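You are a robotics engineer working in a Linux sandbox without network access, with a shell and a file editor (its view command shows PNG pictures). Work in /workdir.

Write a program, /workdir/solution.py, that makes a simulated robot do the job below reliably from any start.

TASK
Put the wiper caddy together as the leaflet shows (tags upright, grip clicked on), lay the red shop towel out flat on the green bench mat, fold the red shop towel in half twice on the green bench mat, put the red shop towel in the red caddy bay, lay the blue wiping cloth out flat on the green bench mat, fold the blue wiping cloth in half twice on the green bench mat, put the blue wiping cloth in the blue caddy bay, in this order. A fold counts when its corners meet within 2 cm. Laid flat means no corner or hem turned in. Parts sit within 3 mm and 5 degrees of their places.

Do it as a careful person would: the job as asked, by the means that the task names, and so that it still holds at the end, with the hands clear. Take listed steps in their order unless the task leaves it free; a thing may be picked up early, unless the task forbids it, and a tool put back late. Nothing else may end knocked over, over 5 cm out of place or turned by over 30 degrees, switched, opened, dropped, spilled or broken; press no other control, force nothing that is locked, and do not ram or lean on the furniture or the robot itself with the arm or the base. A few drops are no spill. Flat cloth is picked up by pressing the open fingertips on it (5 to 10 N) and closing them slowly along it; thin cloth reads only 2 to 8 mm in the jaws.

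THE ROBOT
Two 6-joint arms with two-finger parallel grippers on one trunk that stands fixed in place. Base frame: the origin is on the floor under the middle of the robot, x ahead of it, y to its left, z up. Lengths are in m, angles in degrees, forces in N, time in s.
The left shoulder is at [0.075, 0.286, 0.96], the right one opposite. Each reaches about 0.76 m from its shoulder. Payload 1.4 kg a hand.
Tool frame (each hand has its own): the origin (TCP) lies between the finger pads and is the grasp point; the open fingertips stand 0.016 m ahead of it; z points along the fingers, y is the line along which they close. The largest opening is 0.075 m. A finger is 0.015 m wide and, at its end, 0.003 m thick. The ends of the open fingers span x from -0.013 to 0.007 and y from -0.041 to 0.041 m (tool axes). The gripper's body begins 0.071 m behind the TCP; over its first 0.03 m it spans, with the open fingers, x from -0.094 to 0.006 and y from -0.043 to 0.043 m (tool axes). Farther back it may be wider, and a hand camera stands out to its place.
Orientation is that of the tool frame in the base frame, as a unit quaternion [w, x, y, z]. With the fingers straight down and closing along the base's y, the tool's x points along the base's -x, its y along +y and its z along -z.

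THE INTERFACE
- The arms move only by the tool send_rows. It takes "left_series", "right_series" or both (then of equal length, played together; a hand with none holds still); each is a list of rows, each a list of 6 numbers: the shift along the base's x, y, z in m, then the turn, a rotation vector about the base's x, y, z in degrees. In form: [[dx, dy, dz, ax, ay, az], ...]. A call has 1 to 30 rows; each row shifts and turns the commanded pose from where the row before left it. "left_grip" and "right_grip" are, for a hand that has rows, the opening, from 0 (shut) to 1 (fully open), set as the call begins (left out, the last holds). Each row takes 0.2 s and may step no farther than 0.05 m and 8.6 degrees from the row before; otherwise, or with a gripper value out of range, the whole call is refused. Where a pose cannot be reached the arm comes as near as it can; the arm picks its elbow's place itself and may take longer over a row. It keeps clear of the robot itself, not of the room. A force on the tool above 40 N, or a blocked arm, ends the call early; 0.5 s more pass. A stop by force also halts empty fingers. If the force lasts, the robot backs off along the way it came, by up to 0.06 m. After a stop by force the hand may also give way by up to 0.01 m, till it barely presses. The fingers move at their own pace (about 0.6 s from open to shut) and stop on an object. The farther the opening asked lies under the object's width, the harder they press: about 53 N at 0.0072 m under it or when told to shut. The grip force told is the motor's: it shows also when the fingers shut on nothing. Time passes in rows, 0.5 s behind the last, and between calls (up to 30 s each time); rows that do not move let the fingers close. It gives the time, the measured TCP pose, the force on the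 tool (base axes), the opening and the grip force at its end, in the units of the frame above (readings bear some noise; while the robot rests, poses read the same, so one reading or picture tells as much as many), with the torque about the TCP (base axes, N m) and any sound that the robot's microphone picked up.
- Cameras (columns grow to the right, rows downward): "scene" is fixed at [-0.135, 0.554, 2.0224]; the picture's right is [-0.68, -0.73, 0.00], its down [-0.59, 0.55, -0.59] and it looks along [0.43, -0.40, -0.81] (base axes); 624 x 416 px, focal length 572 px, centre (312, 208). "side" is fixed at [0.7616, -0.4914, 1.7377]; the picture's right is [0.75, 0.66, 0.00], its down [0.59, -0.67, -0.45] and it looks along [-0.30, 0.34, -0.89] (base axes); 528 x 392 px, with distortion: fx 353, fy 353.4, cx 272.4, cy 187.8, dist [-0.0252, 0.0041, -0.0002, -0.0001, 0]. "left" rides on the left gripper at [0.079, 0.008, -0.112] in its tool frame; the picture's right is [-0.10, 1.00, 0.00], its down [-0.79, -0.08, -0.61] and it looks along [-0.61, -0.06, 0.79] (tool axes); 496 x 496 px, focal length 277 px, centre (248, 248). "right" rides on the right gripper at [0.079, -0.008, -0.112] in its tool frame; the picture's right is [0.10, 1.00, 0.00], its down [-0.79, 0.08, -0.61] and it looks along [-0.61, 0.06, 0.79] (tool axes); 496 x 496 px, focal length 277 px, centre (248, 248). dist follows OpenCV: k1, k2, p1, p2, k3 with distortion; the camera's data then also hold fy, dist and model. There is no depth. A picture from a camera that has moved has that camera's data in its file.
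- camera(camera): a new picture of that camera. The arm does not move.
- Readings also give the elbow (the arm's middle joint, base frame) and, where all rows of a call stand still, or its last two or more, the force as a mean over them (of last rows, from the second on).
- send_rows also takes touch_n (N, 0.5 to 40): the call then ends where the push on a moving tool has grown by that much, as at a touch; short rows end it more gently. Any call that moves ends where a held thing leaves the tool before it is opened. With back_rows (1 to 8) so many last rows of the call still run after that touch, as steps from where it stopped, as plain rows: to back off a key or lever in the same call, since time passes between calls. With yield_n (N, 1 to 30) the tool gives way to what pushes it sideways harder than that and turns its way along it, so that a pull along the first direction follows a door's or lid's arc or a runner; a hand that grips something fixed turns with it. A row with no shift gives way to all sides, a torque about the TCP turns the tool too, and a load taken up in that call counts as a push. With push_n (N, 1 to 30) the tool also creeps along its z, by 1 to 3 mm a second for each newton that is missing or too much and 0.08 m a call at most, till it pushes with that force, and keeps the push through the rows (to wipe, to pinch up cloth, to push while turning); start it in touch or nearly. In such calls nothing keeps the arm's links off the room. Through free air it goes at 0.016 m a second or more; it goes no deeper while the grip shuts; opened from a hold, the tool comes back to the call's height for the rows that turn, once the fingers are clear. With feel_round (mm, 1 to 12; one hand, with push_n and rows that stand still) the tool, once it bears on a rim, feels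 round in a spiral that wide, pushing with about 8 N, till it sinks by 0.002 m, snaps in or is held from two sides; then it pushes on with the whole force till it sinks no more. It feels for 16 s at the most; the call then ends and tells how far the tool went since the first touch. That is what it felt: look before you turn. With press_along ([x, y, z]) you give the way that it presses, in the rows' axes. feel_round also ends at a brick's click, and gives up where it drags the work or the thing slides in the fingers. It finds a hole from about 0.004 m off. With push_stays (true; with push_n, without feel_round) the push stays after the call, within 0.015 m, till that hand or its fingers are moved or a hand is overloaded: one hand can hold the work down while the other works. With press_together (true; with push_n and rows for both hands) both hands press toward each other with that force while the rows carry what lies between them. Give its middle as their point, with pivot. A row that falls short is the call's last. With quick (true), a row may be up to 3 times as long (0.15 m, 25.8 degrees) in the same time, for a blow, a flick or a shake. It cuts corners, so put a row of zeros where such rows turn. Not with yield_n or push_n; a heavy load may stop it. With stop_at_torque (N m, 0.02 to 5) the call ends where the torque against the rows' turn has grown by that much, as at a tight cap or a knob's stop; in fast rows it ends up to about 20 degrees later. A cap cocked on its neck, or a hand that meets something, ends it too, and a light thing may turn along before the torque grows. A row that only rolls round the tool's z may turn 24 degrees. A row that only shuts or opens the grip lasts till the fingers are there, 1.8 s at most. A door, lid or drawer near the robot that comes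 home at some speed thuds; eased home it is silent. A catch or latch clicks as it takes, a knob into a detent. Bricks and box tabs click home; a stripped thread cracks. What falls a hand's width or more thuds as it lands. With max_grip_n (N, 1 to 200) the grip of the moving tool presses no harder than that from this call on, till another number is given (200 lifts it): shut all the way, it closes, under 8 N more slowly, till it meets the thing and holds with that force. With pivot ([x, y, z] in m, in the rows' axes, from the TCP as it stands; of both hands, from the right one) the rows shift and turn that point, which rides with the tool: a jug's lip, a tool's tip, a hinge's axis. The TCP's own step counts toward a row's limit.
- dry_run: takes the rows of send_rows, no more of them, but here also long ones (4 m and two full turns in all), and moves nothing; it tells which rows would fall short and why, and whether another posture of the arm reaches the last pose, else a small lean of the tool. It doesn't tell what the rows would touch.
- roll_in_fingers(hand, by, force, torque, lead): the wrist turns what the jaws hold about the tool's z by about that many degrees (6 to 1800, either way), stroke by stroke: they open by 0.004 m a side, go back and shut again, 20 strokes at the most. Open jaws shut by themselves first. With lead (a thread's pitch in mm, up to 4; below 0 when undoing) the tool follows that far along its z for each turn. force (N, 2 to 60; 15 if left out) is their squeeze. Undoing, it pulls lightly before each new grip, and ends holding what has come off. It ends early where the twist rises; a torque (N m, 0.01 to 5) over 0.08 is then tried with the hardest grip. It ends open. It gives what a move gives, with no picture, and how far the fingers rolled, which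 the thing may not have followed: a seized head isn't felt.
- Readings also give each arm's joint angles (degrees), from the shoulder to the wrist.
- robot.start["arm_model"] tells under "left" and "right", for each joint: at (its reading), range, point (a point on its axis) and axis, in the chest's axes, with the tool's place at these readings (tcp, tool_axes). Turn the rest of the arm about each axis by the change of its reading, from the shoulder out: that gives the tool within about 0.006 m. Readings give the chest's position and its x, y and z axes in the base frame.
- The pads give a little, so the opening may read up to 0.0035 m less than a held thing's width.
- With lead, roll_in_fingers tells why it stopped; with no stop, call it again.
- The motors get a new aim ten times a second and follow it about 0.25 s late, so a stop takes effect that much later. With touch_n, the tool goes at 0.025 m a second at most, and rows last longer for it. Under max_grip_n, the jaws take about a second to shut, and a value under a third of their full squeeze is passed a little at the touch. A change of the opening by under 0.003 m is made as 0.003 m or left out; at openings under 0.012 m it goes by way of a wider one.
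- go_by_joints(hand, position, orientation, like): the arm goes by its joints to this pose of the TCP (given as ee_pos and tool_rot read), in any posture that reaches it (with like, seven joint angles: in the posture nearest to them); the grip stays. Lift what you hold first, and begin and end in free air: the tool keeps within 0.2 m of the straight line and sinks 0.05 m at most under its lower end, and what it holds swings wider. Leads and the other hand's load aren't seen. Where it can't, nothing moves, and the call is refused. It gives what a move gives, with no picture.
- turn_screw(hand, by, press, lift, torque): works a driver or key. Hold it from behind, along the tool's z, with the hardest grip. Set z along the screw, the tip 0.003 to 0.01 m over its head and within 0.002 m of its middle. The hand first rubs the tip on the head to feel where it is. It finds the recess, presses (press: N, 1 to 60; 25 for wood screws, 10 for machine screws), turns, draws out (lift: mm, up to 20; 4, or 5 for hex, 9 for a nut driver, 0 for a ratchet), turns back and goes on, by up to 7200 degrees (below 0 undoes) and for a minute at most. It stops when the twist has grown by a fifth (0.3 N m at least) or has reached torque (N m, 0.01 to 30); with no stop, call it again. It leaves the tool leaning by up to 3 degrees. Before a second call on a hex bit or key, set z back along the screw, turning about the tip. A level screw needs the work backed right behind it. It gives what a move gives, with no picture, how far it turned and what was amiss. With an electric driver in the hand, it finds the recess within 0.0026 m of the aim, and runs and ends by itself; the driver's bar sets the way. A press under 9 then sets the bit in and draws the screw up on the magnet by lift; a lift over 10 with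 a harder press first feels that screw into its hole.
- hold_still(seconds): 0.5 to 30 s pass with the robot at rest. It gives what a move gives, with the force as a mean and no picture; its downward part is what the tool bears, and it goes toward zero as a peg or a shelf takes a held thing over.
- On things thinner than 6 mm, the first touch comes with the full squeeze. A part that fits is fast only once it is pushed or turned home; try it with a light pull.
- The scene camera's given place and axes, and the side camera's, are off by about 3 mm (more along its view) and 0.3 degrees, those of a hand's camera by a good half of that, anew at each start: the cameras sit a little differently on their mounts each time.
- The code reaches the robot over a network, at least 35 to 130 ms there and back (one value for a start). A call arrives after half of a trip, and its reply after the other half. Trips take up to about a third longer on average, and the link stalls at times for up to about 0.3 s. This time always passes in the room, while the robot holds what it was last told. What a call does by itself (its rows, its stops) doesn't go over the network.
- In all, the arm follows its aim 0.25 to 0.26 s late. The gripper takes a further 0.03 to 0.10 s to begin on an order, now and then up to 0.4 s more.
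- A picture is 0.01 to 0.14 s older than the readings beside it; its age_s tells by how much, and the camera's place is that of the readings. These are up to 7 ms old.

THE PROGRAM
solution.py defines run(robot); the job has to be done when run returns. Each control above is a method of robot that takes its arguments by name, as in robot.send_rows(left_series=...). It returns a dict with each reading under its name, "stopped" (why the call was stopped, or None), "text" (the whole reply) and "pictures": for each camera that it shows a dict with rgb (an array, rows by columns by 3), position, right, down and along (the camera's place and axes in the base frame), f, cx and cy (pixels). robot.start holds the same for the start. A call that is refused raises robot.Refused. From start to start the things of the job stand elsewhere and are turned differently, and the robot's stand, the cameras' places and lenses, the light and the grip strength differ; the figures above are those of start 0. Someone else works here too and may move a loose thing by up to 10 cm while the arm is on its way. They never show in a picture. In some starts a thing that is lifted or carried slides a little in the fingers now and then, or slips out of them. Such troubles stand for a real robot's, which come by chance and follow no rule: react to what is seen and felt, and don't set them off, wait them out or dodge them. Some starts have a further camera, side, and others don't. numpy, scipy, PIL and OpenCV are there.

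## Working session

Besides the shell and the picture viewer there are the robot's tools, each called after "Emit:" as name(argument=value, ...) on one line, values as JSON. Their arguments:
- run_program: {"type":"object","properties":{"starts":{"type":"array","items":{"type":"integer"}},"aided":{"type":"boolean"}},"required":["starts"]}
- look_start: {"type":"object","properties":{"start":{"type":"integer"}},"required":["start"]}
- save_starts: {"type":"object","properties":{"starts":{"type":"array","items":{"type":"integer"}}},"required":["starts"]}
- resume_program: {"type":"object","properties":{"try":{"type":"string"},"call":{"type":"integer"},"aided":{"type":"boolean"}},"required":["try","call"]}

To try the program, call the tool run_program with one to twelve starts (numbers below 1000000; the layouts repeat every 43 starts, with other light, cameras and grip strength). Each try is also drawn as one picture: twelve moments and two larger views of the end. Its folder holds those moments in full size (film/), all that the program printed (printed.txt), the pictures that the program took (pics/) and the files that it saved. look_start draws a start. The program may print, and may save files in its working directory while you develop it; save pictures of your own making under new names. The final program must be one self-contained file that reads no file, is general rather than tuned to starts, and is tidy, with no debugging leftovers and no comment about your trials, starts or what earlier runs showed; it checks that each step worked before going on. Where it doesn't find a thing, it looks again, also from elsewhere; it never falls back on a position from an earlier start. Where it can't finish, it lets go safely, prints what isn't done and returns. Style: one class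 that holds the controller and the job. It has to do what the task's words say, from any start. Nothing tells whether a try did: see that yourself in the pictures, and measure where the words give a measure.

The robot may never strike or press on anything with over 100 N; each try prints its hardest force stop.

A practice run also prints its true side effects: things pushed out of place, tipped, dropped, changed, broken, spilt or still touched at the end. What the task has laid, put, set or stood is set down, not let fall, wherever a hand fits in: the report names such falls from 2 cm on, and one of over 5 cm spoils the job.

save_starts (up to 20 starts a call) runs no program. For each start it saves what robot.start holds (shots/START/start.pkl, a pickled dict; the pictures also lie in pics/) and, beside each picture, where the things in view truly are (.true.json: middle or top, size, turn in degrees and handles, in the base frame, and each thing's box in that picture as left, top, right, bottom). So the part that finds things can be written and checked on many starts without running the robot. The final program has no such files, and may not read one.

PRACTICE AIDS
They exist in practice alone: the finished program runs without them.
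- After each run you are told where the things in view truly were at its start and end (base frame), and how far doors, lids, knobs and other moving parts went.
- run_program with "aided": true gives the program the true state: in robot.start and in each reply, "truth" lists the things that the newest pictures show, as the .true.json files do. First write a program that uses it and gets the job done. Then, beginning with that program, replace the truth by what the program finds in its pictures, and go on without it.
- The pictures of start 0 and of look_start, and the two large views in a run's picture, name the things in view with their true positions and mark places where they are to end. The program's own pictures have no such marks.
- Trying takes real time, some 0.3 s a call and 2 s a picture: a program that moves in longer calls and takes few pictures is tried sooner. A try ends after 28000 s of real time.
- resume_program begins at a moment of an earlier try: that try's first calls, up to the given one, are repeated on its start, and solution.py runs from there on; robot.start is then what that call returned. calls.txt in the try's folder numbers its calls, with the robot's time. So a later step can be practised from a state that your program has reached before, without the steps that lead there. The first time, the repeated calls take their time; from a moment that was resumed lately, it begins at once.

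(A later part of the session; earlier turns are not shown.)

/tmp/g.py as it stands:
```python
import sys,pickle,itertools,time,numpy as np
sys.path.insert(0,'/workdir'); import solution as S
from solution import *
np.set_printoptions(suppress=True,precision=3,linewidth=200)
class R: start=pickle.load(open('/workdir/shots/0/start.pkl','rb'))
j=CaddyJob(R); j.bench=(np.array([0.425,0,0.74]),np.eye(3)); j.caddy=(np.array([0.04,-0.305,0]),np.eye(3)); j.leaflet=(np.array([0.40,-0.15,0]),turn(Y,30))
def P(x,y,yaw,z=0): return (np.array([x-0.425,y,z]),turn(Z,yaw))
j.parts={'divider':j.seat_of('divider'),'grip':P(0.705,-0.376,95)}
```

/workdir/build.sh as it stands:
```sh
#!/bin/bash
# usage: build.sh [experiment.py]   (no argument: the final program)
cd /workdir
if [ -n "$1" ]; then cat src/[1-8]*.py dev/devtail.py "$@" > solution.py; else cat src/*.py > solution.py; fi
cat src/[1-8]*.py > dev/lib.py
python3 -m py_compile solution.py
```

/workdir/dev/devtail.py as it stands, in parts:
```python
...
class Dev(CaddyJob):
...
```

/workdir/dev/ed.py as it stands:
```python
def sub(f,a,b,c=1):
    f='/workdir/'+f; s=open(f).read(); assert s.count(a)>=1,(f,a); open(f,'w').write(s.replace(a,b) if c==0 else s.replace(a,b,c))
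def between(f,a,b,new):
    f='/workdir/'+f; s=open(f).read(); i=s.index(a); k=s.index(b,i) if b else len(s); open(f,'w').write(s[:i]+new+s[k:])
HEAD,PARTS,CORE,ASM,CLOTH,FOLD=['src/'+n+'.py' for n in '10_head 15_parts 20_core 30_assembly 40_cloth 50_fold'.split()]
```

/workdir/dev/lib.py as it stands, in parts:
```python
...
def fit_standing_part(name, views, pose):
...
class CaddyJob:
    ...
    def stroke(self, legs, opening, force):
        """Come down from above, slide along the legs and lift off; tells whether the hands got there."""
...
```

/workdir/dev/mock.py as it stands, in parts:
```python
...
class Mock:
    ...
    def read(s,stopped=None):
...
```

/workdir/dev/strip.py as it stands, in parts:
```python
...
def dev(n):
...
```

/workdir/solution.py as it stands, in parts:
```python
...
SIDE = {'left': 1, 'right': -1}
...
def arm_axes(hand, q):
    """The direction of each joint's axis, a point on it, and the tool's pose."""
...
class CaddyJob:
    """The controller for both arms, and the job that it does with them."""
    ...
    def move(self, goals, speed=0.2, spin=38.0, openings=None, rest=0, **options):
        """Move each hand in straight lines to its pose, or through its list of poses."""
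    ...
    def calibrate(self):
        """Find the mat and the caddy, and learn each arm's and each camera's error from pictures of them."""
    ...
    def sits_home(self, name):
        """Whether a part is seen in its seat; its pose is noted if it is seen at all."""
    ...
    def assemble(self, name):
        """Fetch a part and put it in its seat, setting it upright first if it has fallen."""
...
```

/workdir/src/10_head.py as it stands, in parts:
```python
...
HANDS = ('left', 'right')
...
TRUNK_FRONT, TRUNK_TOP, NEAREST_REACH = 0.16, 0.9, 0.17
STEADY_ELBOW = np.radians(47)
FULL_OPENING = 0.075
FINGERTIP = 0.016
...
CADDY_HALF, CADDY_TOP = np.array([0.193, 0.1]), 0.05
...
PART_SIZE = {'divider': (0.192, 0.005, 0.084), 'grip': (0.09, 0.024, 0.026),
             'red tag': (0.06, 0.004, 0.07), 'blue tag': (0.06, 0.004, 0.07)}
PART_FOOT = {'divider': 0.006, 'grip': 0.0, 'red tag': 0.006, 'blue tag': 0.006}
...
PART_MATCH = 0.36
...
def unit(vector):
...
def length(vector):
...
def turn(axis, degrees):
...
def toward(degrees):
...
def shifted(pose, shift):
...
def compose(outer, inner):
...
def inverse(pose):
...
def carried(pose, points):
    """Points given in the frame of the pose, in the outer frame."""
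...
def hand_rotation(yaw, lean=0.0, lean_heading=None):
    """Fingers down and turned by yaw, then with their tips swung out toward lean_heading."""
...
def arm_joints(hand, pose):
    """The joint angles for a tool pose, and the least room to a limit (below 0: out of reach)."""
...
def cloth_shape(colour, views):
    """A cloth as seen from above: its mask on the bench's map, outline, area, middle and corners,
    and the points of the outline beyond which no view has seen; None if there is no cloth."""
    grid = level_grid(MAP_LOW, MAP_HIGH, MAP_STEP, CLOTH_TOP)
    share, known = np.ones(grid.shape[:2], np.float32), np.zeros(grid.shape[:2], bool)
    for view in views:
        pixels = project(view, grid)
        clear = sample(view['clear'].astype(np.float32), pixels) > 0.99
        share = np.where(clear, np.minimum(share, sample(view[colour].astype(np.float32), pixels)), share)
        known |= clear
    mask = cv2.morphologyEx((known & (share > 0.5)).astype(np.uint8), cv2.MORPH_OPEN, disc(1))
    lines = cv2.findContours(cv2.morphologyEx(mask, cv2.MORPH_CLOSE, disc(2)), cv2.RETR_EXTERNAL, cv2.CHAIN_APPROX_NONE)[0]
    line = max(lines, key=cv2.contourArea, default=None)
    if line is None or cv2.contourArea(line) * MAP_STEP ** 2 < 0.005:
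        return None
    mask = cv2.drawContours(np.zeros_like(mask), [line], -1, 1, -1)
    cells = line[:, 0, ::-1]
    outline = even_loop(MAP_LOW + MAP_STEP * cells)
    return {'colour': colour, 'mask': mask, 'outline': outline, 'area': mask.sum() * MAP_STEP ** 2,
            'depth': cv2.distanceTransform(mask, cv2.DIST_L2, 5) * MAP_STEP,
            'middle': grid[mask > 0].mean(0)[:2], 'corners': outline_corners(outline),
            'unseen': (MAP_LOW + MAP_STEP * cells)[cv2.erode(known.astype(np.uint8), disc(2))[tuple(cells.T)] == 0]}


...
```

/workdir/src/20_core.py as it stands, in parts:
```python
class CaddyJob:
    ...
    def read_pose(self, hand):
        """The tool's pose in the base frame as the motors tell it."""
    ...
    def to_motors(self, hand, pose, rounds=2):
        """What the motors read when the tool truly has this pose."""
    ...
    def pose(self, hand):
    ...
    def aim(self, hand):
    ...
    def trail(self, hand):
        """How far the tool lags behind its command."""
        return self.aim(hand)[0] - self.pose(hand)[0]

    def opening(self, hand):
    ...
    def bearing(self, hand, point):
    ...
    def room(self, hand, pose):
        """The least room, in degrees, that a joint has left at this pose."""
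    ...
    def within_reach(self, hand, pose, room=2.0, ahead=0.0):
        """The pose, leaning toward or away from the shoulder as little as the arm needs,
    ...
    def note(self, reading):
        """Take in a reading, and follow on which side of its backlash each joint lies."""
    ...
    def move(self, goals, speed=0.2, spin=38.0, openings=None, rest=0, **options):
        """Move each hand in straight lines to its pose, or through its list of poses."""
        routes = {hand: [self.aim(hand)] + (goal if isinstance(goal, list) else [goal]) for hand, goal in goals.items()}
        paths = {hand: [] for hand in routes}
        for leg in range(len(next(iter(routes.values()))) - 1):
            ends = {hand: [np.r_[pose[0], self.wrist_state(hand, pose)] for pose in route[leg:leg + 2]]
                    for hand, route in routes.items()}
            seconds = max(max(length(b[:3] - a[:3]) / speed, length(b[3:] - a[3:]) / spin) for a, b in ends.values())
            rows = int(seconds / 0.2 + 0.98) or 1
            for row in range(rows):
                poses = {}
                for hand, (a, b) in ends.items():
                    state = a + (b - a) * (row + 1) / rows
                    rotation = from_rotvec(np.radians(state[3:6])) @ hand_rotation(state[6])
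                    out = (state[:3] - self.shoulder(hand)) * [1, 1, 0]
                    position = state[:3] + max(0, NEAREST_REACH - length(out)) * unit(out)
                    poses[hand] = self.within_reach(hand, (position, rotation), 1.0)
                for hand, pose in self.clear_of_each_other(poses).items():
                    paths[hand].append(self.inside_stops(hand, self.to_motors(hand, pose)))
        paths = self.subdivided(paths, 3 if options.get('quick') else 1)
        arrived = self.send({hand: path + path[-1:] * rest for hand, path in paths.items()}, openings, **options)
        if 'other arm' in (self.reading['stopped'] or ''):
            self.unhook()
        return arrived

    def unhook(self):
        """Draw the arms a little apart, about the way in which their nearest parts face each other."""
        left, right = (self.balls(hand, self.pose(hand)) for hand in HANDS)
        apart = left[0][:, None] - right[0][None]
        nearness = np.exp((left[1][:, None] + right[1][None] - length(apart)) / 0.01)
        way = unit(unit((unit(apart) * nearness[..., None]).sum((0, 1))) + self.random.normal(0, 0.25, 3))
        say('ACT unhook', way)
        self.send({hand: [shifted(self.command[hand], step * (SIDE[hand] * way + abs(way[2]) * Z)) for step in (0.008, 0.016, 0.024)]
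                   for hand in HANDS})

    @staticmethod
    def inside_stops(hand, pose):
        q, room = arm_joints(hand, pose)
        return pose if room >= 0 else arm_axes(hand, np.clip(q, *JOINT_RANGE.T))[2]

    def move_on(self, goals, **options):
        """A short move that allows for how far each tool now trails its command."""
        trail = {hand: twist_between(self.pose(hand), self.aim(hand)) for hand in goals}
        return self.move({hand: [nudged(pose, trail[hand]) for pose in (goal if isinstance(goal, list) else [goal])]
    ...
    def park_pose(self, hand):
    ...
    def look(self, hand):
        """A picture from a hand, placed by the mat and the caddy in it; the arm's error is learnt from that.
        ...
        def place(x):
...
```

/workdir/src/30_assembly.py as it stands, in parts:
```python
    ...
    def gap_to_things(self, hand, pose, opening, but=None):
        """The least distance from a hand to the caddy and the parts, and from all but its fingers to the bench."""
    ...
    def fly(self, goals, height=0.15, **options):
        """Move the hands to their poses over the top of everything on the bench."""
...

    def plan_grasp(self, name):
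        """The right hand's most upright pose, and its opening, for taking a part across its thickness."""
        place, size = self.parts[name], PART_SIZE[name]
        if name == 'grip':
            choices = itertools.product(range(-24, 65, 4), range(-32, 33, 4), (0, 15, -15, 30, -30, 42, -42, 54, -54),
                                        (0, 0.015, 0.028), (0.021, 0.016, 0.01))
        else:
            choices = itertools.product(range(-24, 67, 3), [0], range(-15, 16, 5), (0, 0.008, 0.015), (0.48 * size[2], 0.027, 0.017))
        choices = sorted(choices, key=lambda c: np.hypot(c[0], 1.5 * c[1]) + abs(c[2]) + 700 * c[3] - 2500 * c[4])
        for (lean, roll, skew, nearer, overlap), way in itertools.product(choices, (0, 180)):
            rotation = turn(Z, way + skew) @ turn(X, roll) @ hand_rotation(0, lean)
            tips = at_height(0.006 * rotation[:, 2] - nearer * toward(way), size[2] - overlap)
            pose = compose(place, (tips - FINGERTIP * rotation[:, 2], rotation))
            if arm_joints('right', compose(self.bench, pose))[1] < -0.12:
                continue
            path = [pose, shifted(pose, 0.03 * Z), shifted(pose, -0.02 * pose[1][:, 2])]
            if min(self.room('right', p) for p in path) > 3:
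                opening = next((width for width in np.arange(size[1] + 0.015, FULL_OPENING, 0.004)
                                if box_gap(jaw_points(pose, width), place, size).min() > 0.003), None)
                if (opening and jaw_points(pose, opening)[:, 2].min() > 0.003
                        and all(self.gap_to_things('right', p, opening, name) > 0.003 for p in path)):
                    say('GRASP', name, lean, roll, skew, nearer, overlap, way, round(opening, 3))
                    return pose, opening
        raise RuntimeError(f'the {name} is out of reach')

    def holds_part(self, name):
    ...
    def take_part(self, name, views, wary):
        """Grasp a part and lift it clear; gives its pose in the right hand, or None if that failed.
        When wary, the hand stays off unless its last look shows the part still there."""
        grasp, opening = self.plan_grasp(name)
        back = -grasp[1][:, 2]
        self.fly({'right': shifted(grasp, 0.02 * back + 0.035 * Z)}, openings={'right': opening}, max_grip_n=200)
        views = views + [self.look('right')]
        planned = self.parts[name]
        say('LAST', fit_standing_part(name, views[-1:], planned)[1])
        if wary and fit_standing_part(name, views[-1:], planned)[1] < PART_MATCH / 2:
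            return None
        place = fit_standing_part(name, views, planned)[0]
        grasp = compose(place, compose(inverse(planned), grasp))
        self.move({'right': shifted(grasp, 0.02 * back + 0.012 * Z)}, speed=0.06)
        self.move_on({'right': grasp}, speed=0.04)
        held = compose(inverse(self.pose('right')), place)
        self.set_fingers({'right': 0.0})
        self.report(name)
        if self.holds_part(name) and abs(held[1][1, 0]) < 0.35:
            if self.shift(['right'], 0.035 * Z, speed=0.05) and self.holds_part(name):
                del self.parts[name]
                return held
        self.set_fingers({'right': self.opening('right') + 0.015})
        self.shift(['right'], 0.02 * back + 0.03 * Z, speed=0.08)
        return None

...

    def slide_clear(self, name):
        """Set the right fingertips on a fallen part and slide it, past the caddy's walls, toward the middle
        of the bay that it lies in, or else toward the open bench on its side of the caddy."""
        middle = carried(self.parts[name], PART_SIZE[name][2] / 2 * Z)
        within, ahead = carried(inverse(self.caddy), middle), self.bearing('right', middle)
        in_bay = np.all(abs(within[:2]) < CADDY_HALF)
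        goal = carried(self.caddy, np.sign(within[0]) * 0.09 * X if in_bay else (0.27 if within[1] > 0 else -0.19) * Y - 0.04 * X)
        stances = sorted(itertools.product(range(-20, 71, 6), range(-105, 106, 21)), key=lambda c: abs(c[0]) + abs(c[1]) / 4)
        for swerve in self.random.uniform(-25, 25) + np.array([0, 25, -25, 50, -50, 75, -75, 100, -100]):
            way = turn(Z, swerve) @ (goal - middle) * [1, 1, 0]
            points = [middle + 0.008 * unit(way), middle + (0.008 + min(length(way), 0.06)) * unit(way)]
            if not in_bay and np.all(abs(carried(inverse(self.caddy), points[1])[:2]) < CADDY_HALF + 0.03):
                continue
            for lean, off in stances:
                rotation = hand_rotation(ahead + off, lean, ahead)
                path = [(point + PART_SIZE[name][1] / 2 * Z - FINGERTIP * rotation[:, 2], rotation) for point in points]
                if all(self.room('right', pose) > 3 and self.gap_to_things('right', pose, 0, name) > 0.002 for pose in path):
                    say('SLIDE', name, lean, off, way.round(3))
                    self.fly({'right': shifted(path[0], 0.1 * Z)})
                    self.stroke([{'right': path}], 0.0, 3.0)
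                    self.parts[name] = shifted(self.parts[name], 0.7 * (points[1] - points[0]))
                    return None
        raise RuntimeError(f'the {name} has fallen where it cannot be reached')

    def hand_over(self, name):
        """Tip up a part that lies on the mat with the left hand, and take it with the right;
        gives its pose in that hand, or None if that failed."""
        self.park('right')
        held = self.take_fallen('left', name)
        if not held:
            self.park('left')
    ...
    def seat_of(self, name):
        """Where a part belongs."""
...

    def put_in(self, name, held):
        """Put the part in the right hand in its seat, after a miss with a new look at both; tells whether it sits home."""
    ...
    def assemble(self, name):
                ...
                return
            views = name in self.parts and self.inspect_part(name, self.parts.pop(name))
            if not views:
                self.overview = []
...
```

```bash
cd /workdir; cat > /tmp/g2.py <<'E'
exec(open('/tmp/g.py').read())
k=int(sys.argv[1])
for p in [(0.715,-0.376,95),(0.725,-0.376,95),(0.74,-0.376,95),(0.76,-0.376,95),(0.715,-0.37,108),(0.73,-0.37,120),(0.705,-0.42,95),(0.735,-0.376,82),(0.78,-0.376,95),(0.705,-0.33,95)][k::2]:
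    j.parts['grip']=P(*p); t=time.time()
    try: pose,op=j.plan_grasp('grip'); r=compose(inverse(j.parts['grip']),pose); print(p,'ok',round(op,3),'closing',r[1][:,1],'z',pose[1][:,2],round(time.time()-t))
    except RuntimeError as e: print(p,e,round(time.time()-t))
if k==0:
  j.parts['grip']=place=P(0.705,-0.376,95); j.parts['blue tag']=P(0.616,-0.474,14,0.006); j.parts['red tag']=P(0.522,-0.494,6,0.006); ahead=j.bearing('right',place[0])
  for nm,pts in [('top mid',[(0,0,0.026),(0,-0.04,0.026)]),('top end',[(-0.03,0,0.026),(-0.03,-0.045,0.026)]),('side end',[(-0.036,0.022,0.018),(-0.036,-0.03,0.018)]),('side other',[(0.036,0.022,0.018),(0.036,-0.03,0.018)])]:
    ok=[]
    for lean,off in sorted(itertools.product(range(-20,71,6),range(-105,106,21)),key=lambda c:abs(c[0])+abs(c[1])/4):
        R=hand_rotation(ahead+off,lean,ahead); path=[(carried(place,np.array(p))-FINGERTIP*R[:,2],R) for p in pts]
        if all(j.room('right',p)>3 for p in path):
            g=min(j.gap_to_things('right',p,0,'grip') for p in path)
            if g>0.001: ok.append((lean,off,round(float(g),3)))
    print(nm,len(ok),ok[:9])
E
python3 /tmp/g2.py 1 > /tmp/o1 & python3 /tmp/g2.py 0; wait; cat /tmp/o1; grep -h "SLIDE" runs/0[3-6]*/dev.txt | wc -l; grep -l "SLIDE grip" runs/0[0-6]*/dev.txt
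```

```text
(0.715, -0.376, 95) ok 0.067 closing [ 0.791 -0.575 -0.208] z [ 0.61  -0.516 -0.602] 25
(0.74, -0.376, 95) ok 0.067 closing [ 0.809 -0.588  0.   ] z [ 0.675 -0.406 -0.616] 12
(0.715, -0.37, 108) ok 0.071 closing [ 0.791 -0.575  0.208] z [ 0.661 -0.047 -0.749] 17
(0.705, -0.42, 95) ok 0.067 closing [ 0.668 -0.741  0.07 ] z [ 0.575 -0.473 -0.668] 9
(0.78, -0.376, 95) the grip is out of reach 10
top mid 8 [(52, 0, 0.006), (46, -42, 0.002), (58, 0, 0.001), (40, -84, 0.003), (52, -42, 0.002), (58, -21, 0.001), (40, -105, 0.004), (40, 105, 0.004)]
top end 4 [(52, -21, 0.008), (52, -42, 0.006), (58, -21, 0.003), (58, -42, 0.004)]
side end 2 [(46, -42, 0.002), (40, 84, 0.002)]
side other 0 []
(0.725, -0.376, 95) ok 0.067 closing [ 0.809 -0.588  0.   ] z [ 0.637 -0.383 -0.669] 21
(0.76, -0.376, 95) the grip is out of reach 18
(0.73, -0.37, 120) ok 0.059 closing [ 0.499 -0.864 -0.07 ] z [ 0.661 -0.431 -0.614] 8
(0.735, -0.376, 82) the grip is out of reach 18
(0.705, -0.33, 95) the grip is out of reach 22
13
runs/066_start415/dev.txt
```

```bash
cd /workdir; cat > /tmp/e.py <<'E'
from ed import *
sub(ASM,'''    def plan_grasp(self, name):
        """The right hand's most upright pose, and its opening, for taking a part across its thickness."""
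        place, size = self.parts[name], PART_SIZE[name]
''','''    def plan_grasp(self, name, place):
        """The right hand's most upright pose, and its opening, for taking a part across its thickness; None if there is none."""
        size = PART_SIZE[name]
''')
sub(ASM,"        raise RuntimeError(f'the {name} is out of reach')\n","        return None\n")
between(ASM,"        When wary, the hand stays off","        grasp = compose(place, compose(inverse(planned), grasp))",
'''        Given close views of the part, a last look corrects its place; a wary hand stays off if that look misses it."""
        place = planned = self.parts[name]
        plan = self.plan_grasp(name, planned)
        if plan is None:
            return self.slide_into_reach(name)
        grasp, opening = plan
        back = -grasp[1][:, 2]
        self.fly({'right': shifted(grasp, 0.02 * back + 0.035 * Z)}, openings={'right': opening}, max_grip_n=200)
        last = self.look('right')
        if views:
            if wary and fit_standing_part(name, [last], planned)[1] < PART_MATCH / 2:
                return None
            place = fit_standing_part(name, views + [last], planned)[0]
''')
between(ASM,"    def slide_clear(","    def hand_over(",
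'''    def drag_part(self, name, spot, way):
        """Set the right fingertips on a spot of a part and slide it so far; tells whether the hand had the room for that."""
        ahead = self.bearing('right', spot)
        stances = sorted(itertools.product(range(-20, 71, 4), range(-105, 106, 15)), key=lambda c: abs(c[0]) + abs(c[1]) / 4)
        for gap, (lean, off) in itertools.product((0.005, 0.002), stances):
            rotation = hand_rotation(ahead + off, lean, ahead)
            path = [(point - FINGERTIP * rotation[:, 2], rotation) for point in (spot, spot + way)]
            if all(self.room('right', pose) > 3 and self.gap_to_things('right', pose, 0, name) > gap for pose in path):
                say('SLIDE', name, lean, off, gap, way.round(3))
                self.fly({'right': shifted(path[0], 0.1 * Z)})
                self.stroke([{'right': path}], 0.0, 3.0)
                self.parts[name] = shifted(self.parts[name], 0.7 * way)
                return True
        return False

    def slide_into_reach(self, name):
        """Slide a part that stands loose on the bench, where the jaws cannot get at it, to a place where they can."""
        place = self.parts[name]
        along, across = (axis * np.sign(axis @ toward(self.bearing('right', place[0]))) for axis in place[1].T[:2])
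        for lengthwise, sidewise in () if PART_FOOT[name] else ((1, 1), (0.3, 1), (-1, 1), (2, 0), (-2, 0), (1, -1), (-1, -1)):
            spot = place[0] + PART_SIZE[name][2] * Z + 0.03 * np.sign(lengthwise) * along - 0.004 * sidewise * across
            way = 0.028 * (lengthwise * along + sidewise * across)
            if self.plan_grasp(name, shifted(place, way)) and self.drag_part(name, spot, way):
                return None
        raise RuntimeError(f'the {name} is out of reach')

    def slide_clear(self, name):
        """Slide a fallen part, past the caddy's walls, toward the middle of the bay that it lies in,
        or else toward the open bench on its side of the caddy."""
        middle = carried(self.parts[name], PART_SIZE[name][2] / 2 * Z)
        within = carried(inverse(self.caddy), middle)
        in_bay = np.all(abs(within[:2]) < CADDY_HALF)
        goal = carried(self.caddy, np.sign(within[0]) * 0.09 * X if in_bay else (0.27 if within[1] > 0 else -0.19) * Y - 0.04 * X)
        for swerve in self.random.uniform(-25, 25) + np.array([0, 25, -25, 50, -50, 75, -75, 100, -100]):
            way = turn(Z, swerve) @ (goal - middle) * [1, 1, 0]
            spot, way = middle + 0.008 * unit(way) + PART_SIZE[name][1] / 2 * Z, min(length(way), 0.06) * unit(way)
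            walled = not in_bay and np.all(abs(carried(inverse(self.caddy), spot + way)[:2]) < CADDY_HALF + 0.03)
            if not walled and self.drag_part(name, spot, way):
                return None
        raise RuntimeError(f'the {name} has fallen where it cannot be reached')

''')
sub(ASM,'''                return
            views = name in self.parts and''','''                return
            elif held and self.sticks_in_seat(name):
                views = []
                continue
            views = name in self.parts and''')
sub(ASM,'''    def put_in(self''','''    def sticks_in_seat(self, name):
        """Whether a plate that does not sit home was last seen standing in its seat."""
        if name == 'grip' or name not in self.parts:
            return False
        off, rotation = compose(inverse(self.seat_of(name)), self.parts[name])
        return abs(off[0]) < 0.01 and -0.0045 < off[1] < 0.003 and rotation[2, 2] > 0.96

    def put_in(self''')
sub(CORE,'''        """How far the tool lags behind its command."""
        return self.aim(hand)[0] - self.pose(hand)[0]
''','''        """How far the tool lags behind its command, as far as soft joints can account for that."""
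        return np.clip(self.aim(hand)[0] - self.pose(hand)[0], -0.02, 0.02)
''')
sub(CORE,'''            self.unhook()
        return arrived

''','''            self.unhook()
        for hand in HANDS:
            if not arrived and np.radians(self.reading[hand + '_joint angles'][3]) < STRAIGHT_ELBOW:
                self.bend_elbow(hand)
        return arrived

    def bend_elbow(self, hand):
        """Bring back, by its joints, an arm whose elbow has passed through straight: no row can draw that arm in."""
        pose = self.pose(hand)
        nearer = self.within_reach(hand, shifted(pose, 0.07 * Z - 0.06 * toward(self.bearing(hand, pose[0]))), 6.0)
        for goal in (self.to_motors(hand, nearer), self.to_motors(hand, self.park_pose(hand))):
            try:
                self.note(self.robot.go_by_joints(hand=hand, position=goal[0].tolist(),
                                                  orientation=np.roll(Rotation.from_matrix(goal[1]).as_quat(), 1).tolist(),
                                                  like=np.insert(np.degrees(arm_joints(hand, goal)[0]), 2, 0).tolist()))
            except self.robot.Refused:
                continue
            self.command[hand] = self.read_pose(hand) if self.reading['stopped'] else goal
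            return

''')
sub(HEAD,"STEADY_ELBOW = np.radians(47)","STRAIGHT_ELBOW, STEADY_ELBOW = np.radians([14, 47])")
E
cd dev; PYTHONPATH=.:$PYTHONPATH python3 /tmp/e.py; cd ..; grep -n "plan_grasp" src/*.py; python3 dev/strip.py
cat > /tmp/g3.py <<'E'
exec(open('/tmp/g.py').read())
j.parts['blue tag']=P(0.616,-0.474,14,0.006); j.parts['red tag']=P(0.522,-0.494,6,0.006)
j.fly=lambda *a,**k:None; j.stroke=lambda legs,*a:print([carried(p,FINGERTIP*Z) for p in legs[0]['right']],legs[0]['right'][0][1][:,2]); t=time.time()
j.slide_into_reach('grip'); print(j.parts['grip'][0],time.time()-t)
E
python3 /tmp/g3.py
grep -h " fold_once \| follow " runs/066_start41[12]/dev.txt | head -0; python3 - <<'E'
import re,glob,numpy as np
# how large the lag is in free air after hover
v=[]
for f in glob.glob('/workdir/runs/066*/dev.txt'):
    for l in open(f):
        if re.match(r'\d+ (hover|follow|scoop|touch)',l) and 'STOP' not in l: v+=[eval(e) for e in re.findall(r' e(\[.*?\])',l)]
v=abs(np.array(v)); print(len(v),np.percentile(v,[50,95,99,99.9],axis=0).round(1))
E
```

```text
src/30_assembly.py:69:    def plan_grasp(self, name, place):
src/30_assembly.py:101:        plan = self.plan_grasp(name, planned)
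src/30_assembly.py:181:            if self.plan_grasp(name, shifted(place, way)) and self.drag_part(name, spot, way):
unused globals []
unused attrs {'__init__'} unknown attrs set()
work unused set() unknown {'trouble'}
2232 lines; longest 150 ; over 135: 13
[array([ 0.279, -0.406,  0.026]), array([ 0.309, -0.432,  0.026])] [ 0.733 -0.121 -0.669]
[ 0.301 -0.394  0.   ] 9.482460975646973
3208 [[ 1.6  2.   2. ]
 [ 5.6 11.6  6.1]
 [ 8.2 16.1  8.4]
 [12.9 20.9 11.6]]
```

```bash
cd /workdir; cp solution.py bak/solution_069.py; cat > exp/t069.py <<'E'


def run(robot):
    n = int(os.getcwd().split('start')[-1]) if 'start' in os.getcwd() else 0
    j = Dev(robot)
    try:
        if n == 40:
            j.bench = (np.array([0.425, 0, 0.74]), np.eye(3))
            survey = {hand: j.within_reach(hand, (np.array([-0.13, 0.13 * SIDE[hand], 0.33]), hand_rotation(-20 * SIDE[hand])), 4.0) for hand in HANDS}
            j.move(survey)
            q = np.array([24, 78, 3.5, 85, 74, -53.]); goal = arm_axes('right', np.radians(q))[2]; print('goal', goal[0])
            j.note(robot.go_by_joints(hand='right', position=goal[0].tolist(), orientation=np.roll(Rotation.from_matrix(goal[1]).as_quat(), 1).tolist(), like=np.insert(q, 2, 0).tolist()))
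            j.command['right'] = goal; print(j.reading['right_joint angles'])
            j.bend_elbow = lambda hand: None
            for k in range(4):
                if k == 2: del j.bend_elbow
                print(k, j.move(survey), j.read_pose('right')[0], j.command['right'][0], j.reading['right_joint angles'])
            return
        j.calibrate()
        names = ['divider', 'grip'] if n % 43 == 42 else ['divider', 'grip', 'red tag'] if n == 34 else [['red tag'], ['blue tag'], ['divider']][n % 3]
        if n > 400:
            def once(name):
                CaddyJob.sits_home(j, name); del j.sits_home; print('forced miss', j.reading['time']); return False
            j.sits_home = once
        for name in names:
            j.assemble(name); print(name, 'home', j.reading['time'])
    except Exception:
        print(traceback.format_exc()[-700:])
E
cat dev/logbot.py | head -30; grep -n "getcwd" exp/*.py | tail -2; ./build.sh exp/t069.py
```

```text
import pickle,time,numpy as np,cv2,os
class Log:
    """dev wrapper: records every call"""
    def __init__(s,robot):
        s._r=robot; s.start=robot.start; s.Refused=robot.Refused; s.n=0; s.f=open('log.pkl','wb'); s.t0=time.time()
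        os.makedirs('im',exist_ok=True)
        s.truth={}
        s._rec('start',{},robot.start,0)
    def _rec(s,name,kw,r,dt):
        d=dict(r); P={}
        for c,p in (r.get('pictures') or {}).items():
            p=dict(p); fn='im/%04d_%s.png'%(s.n,c); cv2.imwrite(fn,p.pop('rgb')[...,::-1],[cv2.IMWRITE_PNG_COMPRESSION,1]); p['file']=fn; P[c]=p
        d['pictures']=P
        for t in r.get('truth') or []: s.truth[t['name']]=t
        pickle.dump((s.n,name,kw,d,dt),s.f); s.f.flush()
    def __getattr__(s,name):
        fn=getattr(s._r,name)
        def call(**kw):
            t=time.time(); s.n+=1
            r=fn(**kw); s._rec(name,kw,r,time.time()-t); return r
        return call
def load(run,pics=True):
    out=[]
    with open(run+'/log.pkl','rb') as f:
        while True:
            try: e=pickle.load(f)
            except Exception: break
            if pics:
                for p in e[3]['pictures'].values(): p['rgb']=cv2.imread(run+'/'+p['file'])[...,::-1].copy()
            out.append(e)
exp/r.py:4:    s=int(os.getcwd().split('start')[-1]); j.random=np.random.default_rng(s)
exp/t069.py:4:    n = int(os.getcwd().split('start')[-1]) if 'start' in os.getcwd() else 0
```

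Emit:
run_program(starts=[40,42,85,34,420,422], aided=true)

```text
start 40: the program ran to its end; ended at 9 s after 6 calls; force stops 0; side effects: none; picture: runs/069_start40/film.png
truly, at the start (base frame, m): divider middle [0.372, -0.459, 0.788], turned 1.0 degrees; red tag middle [0.521, -0.492, 0.781], turned 0.0 degrees; blue tag middle [0.679, -0.459, 0.781], turned 30.0 degrees; carry grip middle [0.649, -0.1, 0.753], turned -129.0 degrees; red shop towel middle [0.364, 0.301, 0.757], its own corners [[0.413, 0.313, 0.741], [0.453, 0.254, 0.745], [0.286, 0.285, 0.741], [0.331, 0.386, 0.741]], 28% lying open; green bench mat top [0.425, 0.0, 0.742], turned -90.0 degrees; red caddy bay top [0.368, -0.305, 0.744], turned -90.0 degrees; blue wiping cloth middle [0.556, 0.337, 0.756], its own corners [[0.493, 0.31, 0.741], [0.595, 0.24, 0.741], [0.56, 0.251, 0.777], [0.5, 0.442, 0.741]], 28% lying open; blue caddy bay top [0.562, -0.305, 0.744], turned -90.0 degrees; divider stand middle [0.372, -0.459, 0.753], turned 1.0 degrees; wiper caddy middle [0.465, -0.301, 0.765], turned -90.0 degrees; first tag stand middle [0.521, -0.492, 0.753], turned 0.0 degrees
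truly, at the end (base frame, m): divider middle [0.372, -0.459, 0.788], turned 1.0 degrees; red tag middle [0.521, -0.492, 0.781], turned 0.0 degrees; blue tag middle [0.679, -0.459, 0.781], turned 30.0 degrees; carry grip middle [0.649, -0.1, 0.753], turned -129.0 degrees; red shop towel middle [0.364, 0.301, 0.757], its own corners [[0.413, 0.313, 0.741], [0.453, 0.254, 0.745], [0.286, 0.285, 0.741], [0.331, 0.386, 0.741]], 28% lying open; green bench mat top [0.425, 0.0, 0.742], turned -90.0 degrees; red caddy bay top [0.368, -0.305, 0.744], turned -90.0 degrees; blue wiping cloth middle [0.556, 0.337, 0.756], its own corners [[0.493, 0.31, 0.741], [0.595, 0.24, 0.741], [0.56, 0.251, 0.777], [0.5, 0.442, 0.741]], 28% lying open; blue caddy bay top [0.562, -0.305, 0.744], turned -90.0 degrees; wiper caddy middle [0.465, -0.301, 0.765], turned -90.0 degrees
goal [ 0.5509 -0.0682  0.8674]
[24.0, 68.2, 0.0, 22.3, 74.6, 74.2, -52.8]
0 True [ 0.2989 -0.1283  1.0734] [ 0.295 -0.13   1.07 ] [33.6, 4.3, 0.0, 77.7, 83.2, 89.9, 13.5]
1 True [ 0.2975 -0.129   1.0702] [ 0.295 -0.13   1.07 ] [33.7, 4.3, 0.0, 78.4, 83.2, 90.0, 13.6]
2 True [ 0.2975 -0.129   1.0702] [ 0.295 -0.13   1.07 ] [33.7, 4.3, 0.0, 78.4, 83.2, 90.0, 13.6]
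3 True [ 0.2975 -0.129   1.0702] [ 0.295 -0.13   1.07 ] [33.7, 4.3, 0.0, 78.4, 83.2, 90.0, 13.6]

start 42: the program ran to its end; ended at 550 s after 291 calls; force stops 2, the hardest at 40 N; side effects: none; picture: runs/069_start42/film.png
truly, at the start (base frame, m): divider middle [0.369, -0.479, 0.788], turned 9.0 degrees; red tag middle [0.522, -0.494, 0.781], turned 6.0 degrees; blue tag middle [0.616, -0.474, 0.781], turned 14.0 degrees; carry grip middle [0.705, -0.376, 0.753], turned 95.0 degrees; red shop towel middle [0.356, 0.273, 0.757], its own corners [[0.392, 0.306, 0.741], [0.458, 0.255, 0.746], [0.268, 0.281, 0.741], [0.292, 0.337, 0.748]], 25% lying open; green bench mat top [0.425, 0.0, 0.742], turned -90.0 degrees; red caddy bay top [0.368, -0.305, 0.744], turned -90.0 degrees; blue wiping cloth middle [0.569, 0.321, 0.759], its own corners [[0.507, 0.315, 0.741], [0.55, 0.232, 0.741], [0.566, 0.229, 0.788], [0.563, 0.45, 0.741]], 24% lying open; blue caddy bay top [0.562, -0.305, 0.744], turned -90.0 degrees; divider stand middle [0.369, -0.479, 0.753], turned 9.0 degrees; first tag stand middle [0.522, -0.494, 0.753], turned 6.0 degrees; wiper caddy middle [0.465, -0.301, 0.765], turned -90.0 degrees; return spring middle [0.435, -0.853, 0.746], turned -90.0 degrees; second tag stand middle [0.616, -0.474, 0.753], turned 14.0 degrees
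truly, at the end (base frame, m): divider middle [0.426, -0.309, 0.786], turned -98.0 degrees; red tag middle [0.522, -0.494, 0.781], turned 6.0 degrees; blue tag middle [0.654, -0.505, 0.781], turned 11.0 degrees; carry grip middle [0.725, -0.434, 0.753], turned 130.0 degrees; red shop towel middle [0.356, 0.273, 0.757], its own corners [[0.392, 0.306, 0.741], [0.458, 0.255, 0.746], [0.268, 0.281, 0.741], [0.292, 0.337, 0.748]], 25% lying open; green bench mat top [0.425, 0.0, 0.742], turned -90.0 degrees; red caddy bay top [0.33, -0.295, 0.744], turned -98.0 degrees; blue wiping cloth middle [0.569, 0.321, 0.759], its own corners [[0.507, 0.315, 0.741], [0.55, 0.232, 0.741], [0.566, 0.229, 0.788], [0.563, 0.45, 0.741]], 24% lying open; blue caddy bay top [0.522, -0.322, 0.744], turned -98.0 degrees; second tag stand middle [0.658, -0.503, 0.753], turned 11.0 degrees; first tag stand middle [0.522, -0.494, 0.753], turned 6.0 degrees; wiper caddy middle [0.427, -0.304, 0.765], turned -98.0 degrees; divider stand middle [0.369, -0.476, 0.753], turned 9.0 degrees; leaflet middle [0.818, -0.049, 0.873], turned -91.0 degrees
divider home 115.1
Traceback (most recent call last):
  File "solution.py", line 2385, in run
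    j.assemble(name); print(name, 'home', j.reading['time'])
    ~~~~~~~~~~^^^^^^
  File "solution.py", line 1602, in assemble
    raise RuntimeError(f'the {name} does not go into its place')
RuntimeError: the grip does not go into its place

start 85: the program ran to its end; ended at 501 s after 266 calls; force stops 0; side effects: none; picture: runs/069_start85/film.png
truly, at the start (base frame, m): divider middle [0.369, -0.479, 0.788], turned 9.0 degrees; red tag middle [0.522, -0.494, 0.781], turned 6.0 degrees; blue tag middle [0.616, -0.474, 0.781], turned 14.0 degrees; carry grip middle [0.705, -0.376, 0.753], turned 95.0 degrees; red shop towel middle [0.356, 0.273, 0.757], its own corners [[0.392, 0.306, 0.741], [0.458, 0.255, 0.746], [0.268, 0.281, 0.741], [0.292, 0.337, 0.748]], 25% lying open; green bench mat top [0.425, 0.0, 0.742], turned -90.0 degrees; red caddy bay top [0.368, -0.305, 0.744], turned -90.0 degrees; blue wiping cloth middle [0.569, 0.321, 0.759], its own corners [[0.507, 0.315, 0.741], [0.55, 0.232, 0.741], [0.566, 0.229, 0.788], [0.563, 0.45, 0.741]], 24% lying open; blue caddy bay top [0.562, -0.305, 0.744], turned -90.0 degrees; divider stand middle [0.369, -0.479, 0.753], turned 9.0 degrees; first tag stand middle [0.522, -0.494, 0.753], turned 6.0 degrees; wiper caddy middle [0.465, -0.301, 0.765], turned -90.0 degrees; second tag stand middle [0.616, -0.474, 0.753], turned 14.0 degrees
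truly, at the end (base frame, m): divider middle [0.465, -0.306, 0.786], turned -90.0 degrees; red tag middle [0.478, -0.495, 0.781], turned 2.0 degrees; blue tag middle [0.521, -0.485, 0.776], turned -88.0 degrees; carry grip middle [0.428, -0.022, 0.755], turned -107.0 degrees; red shop towel middle [0.356, 0.273, 0.757], its own corners [[0.392, 0.306, 0.741], [0.458, 0.255, 0.746], [0.268, 0.281, 0.741], [0.292, 0.337, 0.748]], 25% lying open; green bench mat top [0.425, 0.0, 0.742], turned -90.0 degrees; red caddy bay top [0.368, -0.305, 0.744], turned -90.0 degrees; blue wiping cloth middle [0.569, 0.321, 0.759], its own corners [[0.507, 0.315, 0.741], [0.55, 0.232, 0.741], [0.566, 0.229, 0.788], [0.563, 0.45, 0.741]], 24% lying open; blue caddy bay top [0.562, -0.305, 0.744], turned -90.0 degrees; wiper caddy middle [0.465, -0.301, 0.765], turned -90.0 degrees; leaflet middle [0.818, -0.049, 0.873], turned -91.0 degrees
divider home 89.7
Traceback (most recent call last):
  File "solution.py", line 2385, in run
    j.assemble(name); print(name, 'home', j.reading['time'])
    ~~~~~~~~~~^^^^^^
  File "solution.py", line 1602, in assemble
    raise RuntimeError(f'the {name} does not go into its place')
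RuntimeError: the grip does not go into its place

start 34: the program ran to its end; ended at 197 s after 141 calls; force stops 0; side effects: none; picture: runs/069_start34/film.png
truly, at the start (base frame, m): divider middle [0.35, -0.498, 0.788], turned -11.0 degrees; red tag middle [0.518, -0.467, 0.781], turned 0.0 degrees; blue tag middle [0.725, -0.336, 0.781], turned -3.0 degrees; carry grip middle [0.631, -0.074, 0.753], turned 68.0 degrees; red shop towel middle [0.381, 0.307, 0.755], its own corners [[0.42, 0.311, 0.741], [0.465, 0.24, 0.749], [0.273, 0.306, 0.741], [0.336, 0.396, 0.742]], 28% lying open; green bench mat top [0.425, 0.0, 0.742], turned -90.0 degrees; red caddy bay top [0.368, -0.305, 0.744], turned -90.0 degrees; blue wiping cloth middle [0.608, 0.346, 0.757], its own corners [[0.557, 0.317, 0.741], [0.633, 0.262, 0.741], [0.58, 0.231, 0.763], [0.563, 0.443, 0.741]], 31% lying open; blue caddy bay top [0.562, -0.305, 0.744], turned -90.0 degrees; divider stand middle [0.35, -0.498, 0.753], turned -11.0 degrees; wiper caddy middle [0.465, -0.301, 0.765], turned -90.0 degrees; first tag stand middle [0.518, -0.467, 0.753], turned 0.0 degrees
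truly, at the end (base frame, m): divider middle [0.464, -0.305, 0.786], turned 90.0 degrees; red tag middle [0.365, -0.203, 0.779], turned 0.0 degrees; blue tag middle [0.725, -0.336, 0.781], turned -3.0 degrees; carry grip middle [0.464, -0.305, 0.827], turned 90.0 degrees; red shop towel middle [0.381, 0.307, 0.755], its own corners [[0.42, 0.311, 0.741], [0.465, 0.24, 0.749], [0.273, 0.306, 0.741], [0.336, 0.396, 0.742]], 28% lying open; green bench mat top [0.425, 0.0, 0.742], turned -90.0 degrees; red caddy bay top [0.368, -0.305, 0.744], turned -90.0 degrees; blue wiping cloth middle [0.608, 0.346, 0.757], its own corners [[0.557, 0.317, 0.741], [0.633, 0.262, 0.741], [0.58, 0.231, 0.763], [0.563, 0.443, 0.741]], 31% lying open; blue caddy bay top [0.562, -0.305, 0.744], turned -90.0 degrees; wiper caddy middle [0.465, -0.301, 0.765], turned -90.0 degrees; divider stand middle [0.349, -0.497, 0.753], turned -11.0 degrees; first tag stand middle [0.518, -0.468, 0.753], turned 0.0 degrees; second tag stand middle [0.725, -0.336, 0.753], turned -3.0 degrees
divider home 87.9
grip home 160.5
red tag home 196.4

start 420: the program ran to its end; ended at 53 s after 40 calls; force stops 0; side effects: none; picture: runs/069_start420/film.png
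truly, at the start (base frame, m): divider middle [0.357, -0.477, 0.788], turned 10.0 degrees; red tag middle [0.526, -0.46, 0.781], turned 15.0 degrees; blue tag middle [0.63, -0.476, 0.781], turned -35.0 degrees; carry grip middle [0.761, -0.215, 0.753], turned -137.0 degrees; red shop towel middle [0.385, 0.289, 0.757], its own corners [[0.419, 0.305, 0.741], [0.476, 0.258, 0.749], [0.305, 0.289, 0.741], [0.35, 0.367, 0.741]], 26% lying open; green bench mat top [0.425, 0.0, 0.742], turned -90.0 degrees; red caddy bay top [0.368, -0.305, 0.744], turned -90.0 degrees; blue wiping cloth middle [0.614, 0.335, 0.757], its own corners [[0.542, 0.321, 0.741], [0.595, 0.242, 0.741], [0.572, 0.234, 0.742], [0.628, 0.473, 0.741]], 30% lying open; blue caddy bay top [0.562, -0.305, 0.744], turned -90.0 degrees; divider stand middle [0.357, -0.477, 0.753], turned 10.0 degrees; first tag stand middle [0.526, -0.46, 0.753], turned 15.0 degrees; wiper caddy middle [0.465, -0.301, 0.765], turned -90.0 degrees; return spring middle [0.435, -0.853, 0.746], turned -90.0 degrees; second tag stand middle [0.63, -0.476, 0.753], turned -35.0 degrees
truly, at the end (base frame, m): divider middle [0.357, -0.477, 0.788], turned 10.0 degrees; red tag middle [0.526, -0.46, 0.781], turned 15.0 degrees; blue tag middle [0.63, -0.476, 0.781], turned -35.0 degrees; carry grip middle [0.761, -0.215, 0.753], turned -137.0 degrees; red shop towel middle [0.385, 0.289, 0.757], its own corners [[0.419, 0.305, 0.741], [0.476, 0.258, 0.749], [0.305, 0.289, 0.741], [0.35, 0.367, 0.741]], 26% lying open; green bench mat top [0.425, 0.0, 0.742], turned -90.0 degrees; red caddy bay top [0.368, -0.305, 0.744], turned -90.0 degrees; blue wiping cloth middle [0.614, 0.335, 0.757], its own corners [[0.542,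 0.321, 0.741], [0.595, 0.242, 0.741], [0.572, 0.234, 0.742], [0.628, 0.473, 0.741]], 30% lying open; blue caddy bay top [0.562, -0.305, 0.744], turned -90.0 degrees; first tag stand middle [0.526, -0.46, 0.753], turned 15.0 degrees; second tag stand middle [0.63, -0.476, 0.753], turned -35.0 degrees; wiper caddy middle [0.465, -0.301, 0.765], turned -90.0 degrees; divider stand middle [0.357, -0.477, 0.753], turned 10.0 degrees; return spring middle [0.435, -0.853, 0.746], turned -90.0 degrees
Traceback (most recent call last):
  File "solution.py", line 2385, in run
    j.assemble(name); print(name, 'home', j.reading['time'])
    ~~~~~~~~~~^^^^^^
  File "solution.py", line 1583, in assemble
    self.mark('found')
    ~~~~~~~~~^^^^^^^^^
  File "solution.py", line 2303, in mark
    pickle.dump(self.state(), open('st/%04d.pkl' % self.robot.n, 'wb')); say('### MARK', name, 'call', self.robot.n, 'real %.0f' % (time.time() - self.t0), 'sim', self.reading.get('time'))
    ~~~~~~~~~~~^^^^^^^^^^^^^^^^^^^^^^^^^^^^^^^^^^^^^^^^^^^^^^^^^^^^^^^^
AttributeError: Can't get local object 'run.<locals>.once'

start 422: the program ran to its end; ended at 55 s after 40 calls; force stops 0; side effects: none; picture: runs/069_start422/film.png
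truly, at the start (base frame, m): divider middle [0.357, -0.453, 0.788], turned 2.0 degrees; red tag middle [0.521, -0.451, 0.781], turned 3.0 degrees; blue tag middle [0.616, -0.483, 0.781], turned -2.0 degrees; carry grip middle [0.664, -0.051, 0.753], turned -82.0 degrees; red shop towel middle [0.346, 0.32, 0.755], its own corners [[0.394, 0.326, 0.741], [0.416, 0.24, 0.751], [0.243, 0.346, 0.741], [0.336, 0.415, 0.745]], 27% lying open; green bench mat top [0.425, 0.0, 0.742], turned -90.0 degrees; red caddy bay top [0.368, -0.305, 0.744], turned -90.0 degrees; blue wiping cloth middle [0.632, 0.343, 0.76], its own corners [[0.557, 0.337, 0.741], [0.577, 0.256, 0.745], [0.625, 0.261, 0.741], [0.651, 0.461, 0.744]], 22% lying open; blue caddy bay top [0.562, -0.305, 0.744], turned -90.0 degrees; divider stand middle [0.357, -0.453, 0.753], turned 2.0 degrees; first tag stand middle [0.521, -0.451, 0.753], turned 3.0 degrees; wiper caddy middle [0.465, -0.301, 0.765], turned -90.0 degrees; second tag stand middle [0.616, -0.483, 0.753], turned -2.0 degrees
truly, at the end (base frame, m): divider middle [0.357, -0.453, 0.788], turned 2.0 degrees; red tag middle [0.521, -0.451, 0.781], turned 3.0 degrees; blue tag middle [0.616, -0.483, 0.781], turned -2.0 degrees; carry grip middle [0.664, -0.051, 0.753], turned -82.0 degrees; red shop towel middle [0.346, 0.32, 0.755], its own corners [[0.394, 0.326, 0.741], [0.416, 0.24, 0.751], [0.243, 0.346, 0.741], [0.336, 0.415, 0.745]], 27% lying open; green bench mat top [0.425, 0.0, 0.742], turned -90.0 degrees; red caddy bay top [0.368, -0.305, 0.744], turned -90.0 degrees; blue wiping cloth middle [0.632, 0.343, 0.76], its own corners [[0.557, 0.337, 0.741], [0.577, 0.256, 0.745], [0.625, 0.261, 0.741], [0.651, 0.461,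 0.744]], 22% lying open; blue caddy bay top [0.562, -0.305, 0.744], turned -90.0 degrees; divider stand middle [0.357, -0.453, 0.753], turned 2.0 degrees; first tag stand middle [0.521, -0.451, 0.753], turned 3.0 degrees; wiper caddy middle [0.465, -0.301, 0.765], turned -90.0 degrees; second tag stand middle [0.616, -0.483, 0.753], turned -2.0 degrees
Traceback (most recent call last):
  File "solution.py", line 2385, in run
    j.assemble(name); print(name, 'home', j.reading['time'])
    ~~~~~~~~~~^^^^^^
  File "solution.py", line 1583, in assemble
    self.mark('found')
    ~~~~~~~~~^^^^^^^^^
  File "solution.py", line 2303, in mark
    pickle.dump(self.state(), open('st/%04d.pkl' % self.robot.n, 'wb')); say('### MARK', name, 'call', self.robot.n, 'real %.0f' % (time.time() - self.t0), 'sim', self.reading.get('time'))
    ~~~~~~~~~~~^^^^^^^^^^^^^^^^^^^^^^^^^^^^^^^^^^^^^^^^^^^^^^^^^^^^^^^^
AttributeError: Can't get local object 'run.<locals>.once'
```

```bash
cd /workdir; cp bak/solution_069.py solution.py; for d in runs/069*; do echo $d; grep -h "SLIDE\|GRASP\|REPORT" $d/dev.txt | cut -c1-110 | tail -14; done
```

```text
runs/069_start34
REPORT 89 grip true [271.  36. -72.] yaw -90 tilt 2 caddy [0. 0.]
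REPORT 93 grip true [-1. -3. 42.] yaw 0 tilt 0 caddy [0. 0.] belief [ 0.6 -2.6 41.2] [-0.1 -0.2  0.4]
REPORT 96 grip true [-1. -1. 17.] yaw 0 tilt 1 caddy [0. 0.] belief [-0.   0.  16.4] [-0.1  0.1 -0.1]
REPORT 98 grip true [-1. -2. 14.] yaw 0 tilt 1 caddy [0. 0.] belief [-0.5 -0.9 12.5] [-0.4  0.1 -0.3]
REPORT 100 grip true [-1. -5. 14.] yaw 0 tilt 1 caddy [0. 0.] belief [ 0.4 -4.1 12.3] [-0.9 -0.  -0.1]
REPORT 102 grip true [-1. -4. 14.] yaw -1 tilt 1 caddy [0. 0.] belief [ 1.2 -3.1 12.5] [-0.8  0.2 -0.3]
REPORT 104 grip true [-1. -1.  1.] yaw 0 tilt 1 caddy [0. 0.] belief [-0.4  0.7  0.7] [ 0.2 -0.3  0.1]
REPORT 108 grip true [ 0. -1. -0.] yaw 0 tilt 1 caddy [0. 0.] belief [ 0.3  0.3 -0.7] [ 0.5 -0.4  0.2]
GRASP red tag 3 0 0 0 0.033600000000000005 0 0.019
REPORT 124 red tag true [ 153. -267.    3.] yaw 0 tilt 0 caddy [0. 0.]
REPORT 128 red tag true [ 7.  0. 62.] yaw 0 tilt 0 caddy [0. 0.] belief [ 5.7  1.4 60.5] [ 0.2 -0.3  0.3]
REPORT 131 red tag true [ 6.  4. 47.] yaw 0 tilt 11 caddy [0. 0.] belief [-3.5  5.  46.2] [-0.  11.   0.2]
REPORT 133 red tag true [-0. -1. 17.] yaw 0 tilt 1 caddy [0. 0.] belief [-1.6  1.4 15.1] [ 0.5  0.7 -0.1]
REPORT 135 red tag true [-0. -1. 12.] yaw 0 tilt 1 caddy [0. 0.] belief [ 0.   1.8 10.2] [0.7 0.2 0.1]
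runs/069_start40
runs/069_start42
REPORT 145 grip true [-126. -233.  -75.] yaw 10 tilt 90 caddy [0. 0.]
SLIDE grip 40 -30 0.005 [-0.058 -0.016 -0.   ]
SLIDE grip 40 -15 0.005 [-0.058 -0.015 -0.   ]
SLIDE grip 40 -45 0.005 [-0.052 -0.029 -0.   ]
SLIDE grip 44 15 0.005 [-0.05  -0.033 -0.   ]
SLIDE grip 44 15 0.005 [-0.057 -0.019 -0.   ]
SLIDE grip 44 15 0.005 [-0.055 -0.025 -0.   ]
SLIDE grip 44 15 0.005 [-0.058 -0.015 -0.   ]
SLIDE grip 44 15 0.005 [-0.05  -0.034 -0.   ]
SLIDE grip 44 -30 0.005 [-0.053 -0.028 -0.   ]
SLIDE grip 44 -45 0.005 [-0.059 -0.013 -0.   ]
SLIDE grip 44 15 0.005 [-0.052 -0.03  -0.   ]
GRASP grip 44 20 30 0 0.01 180 0.047
REPORT 285 grip true [ -85. -313.  -73.] yaw 46 tilt 12 caddy [-38.  -3.]
runs/069_start420
runs/069_start422
runs/069_start85
SLIDE grip 44 0 0.005 [-0.01  -0.059 -0.   ]
SLIDE grip 40 0 0.005 [-0.052 -0.03  -0.   ]
SLIDE grip 28 30 0.005 [-0.058  0.014 -0.   ]
REPORT 111 grip true [281.  35. -72.] yaw 34 tilt 180 caddy [0. 0.]
REPORT 124 grip true [275.  44. -67.] yaw -31 tilt 113 caddy [0. 0.]
REPORT 156 grip true [269.  44. -68.] yaw 40 tilt 108 caddy [0. 0.]
REPORT 169 grip true [279.  43. -67.] yaw -30 tilt 112 caddy [0. 0.]
REPORT 182 grip true [279.  42. -66.] yaw -40 tilt 113 caddy [0. 0.]
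REPORT 195 grip true [280.  41. -67.] yaw -40 tilt 112 caddy [0. 0.]
REPORT 208 grip true [280.  43. -67.] yaw -40 tilt 112 caddy [0. 0.]
REPORT 221 grip true [282.  42. -67.] yaw -40 tilt 113 caddy [0. 0.]
REPORT 234 grip true [279.  42. -67.] yaw -40 tilt 113 caddy [0. 0.]
REPORT 247 grip true [280.  41. -67.] yaw -41 tilt 112 caddy [0. 0.]
REPORT 260 grip true [280.  41. -67.] yaw -41 tilt 113 caddy [0. 0.]
```

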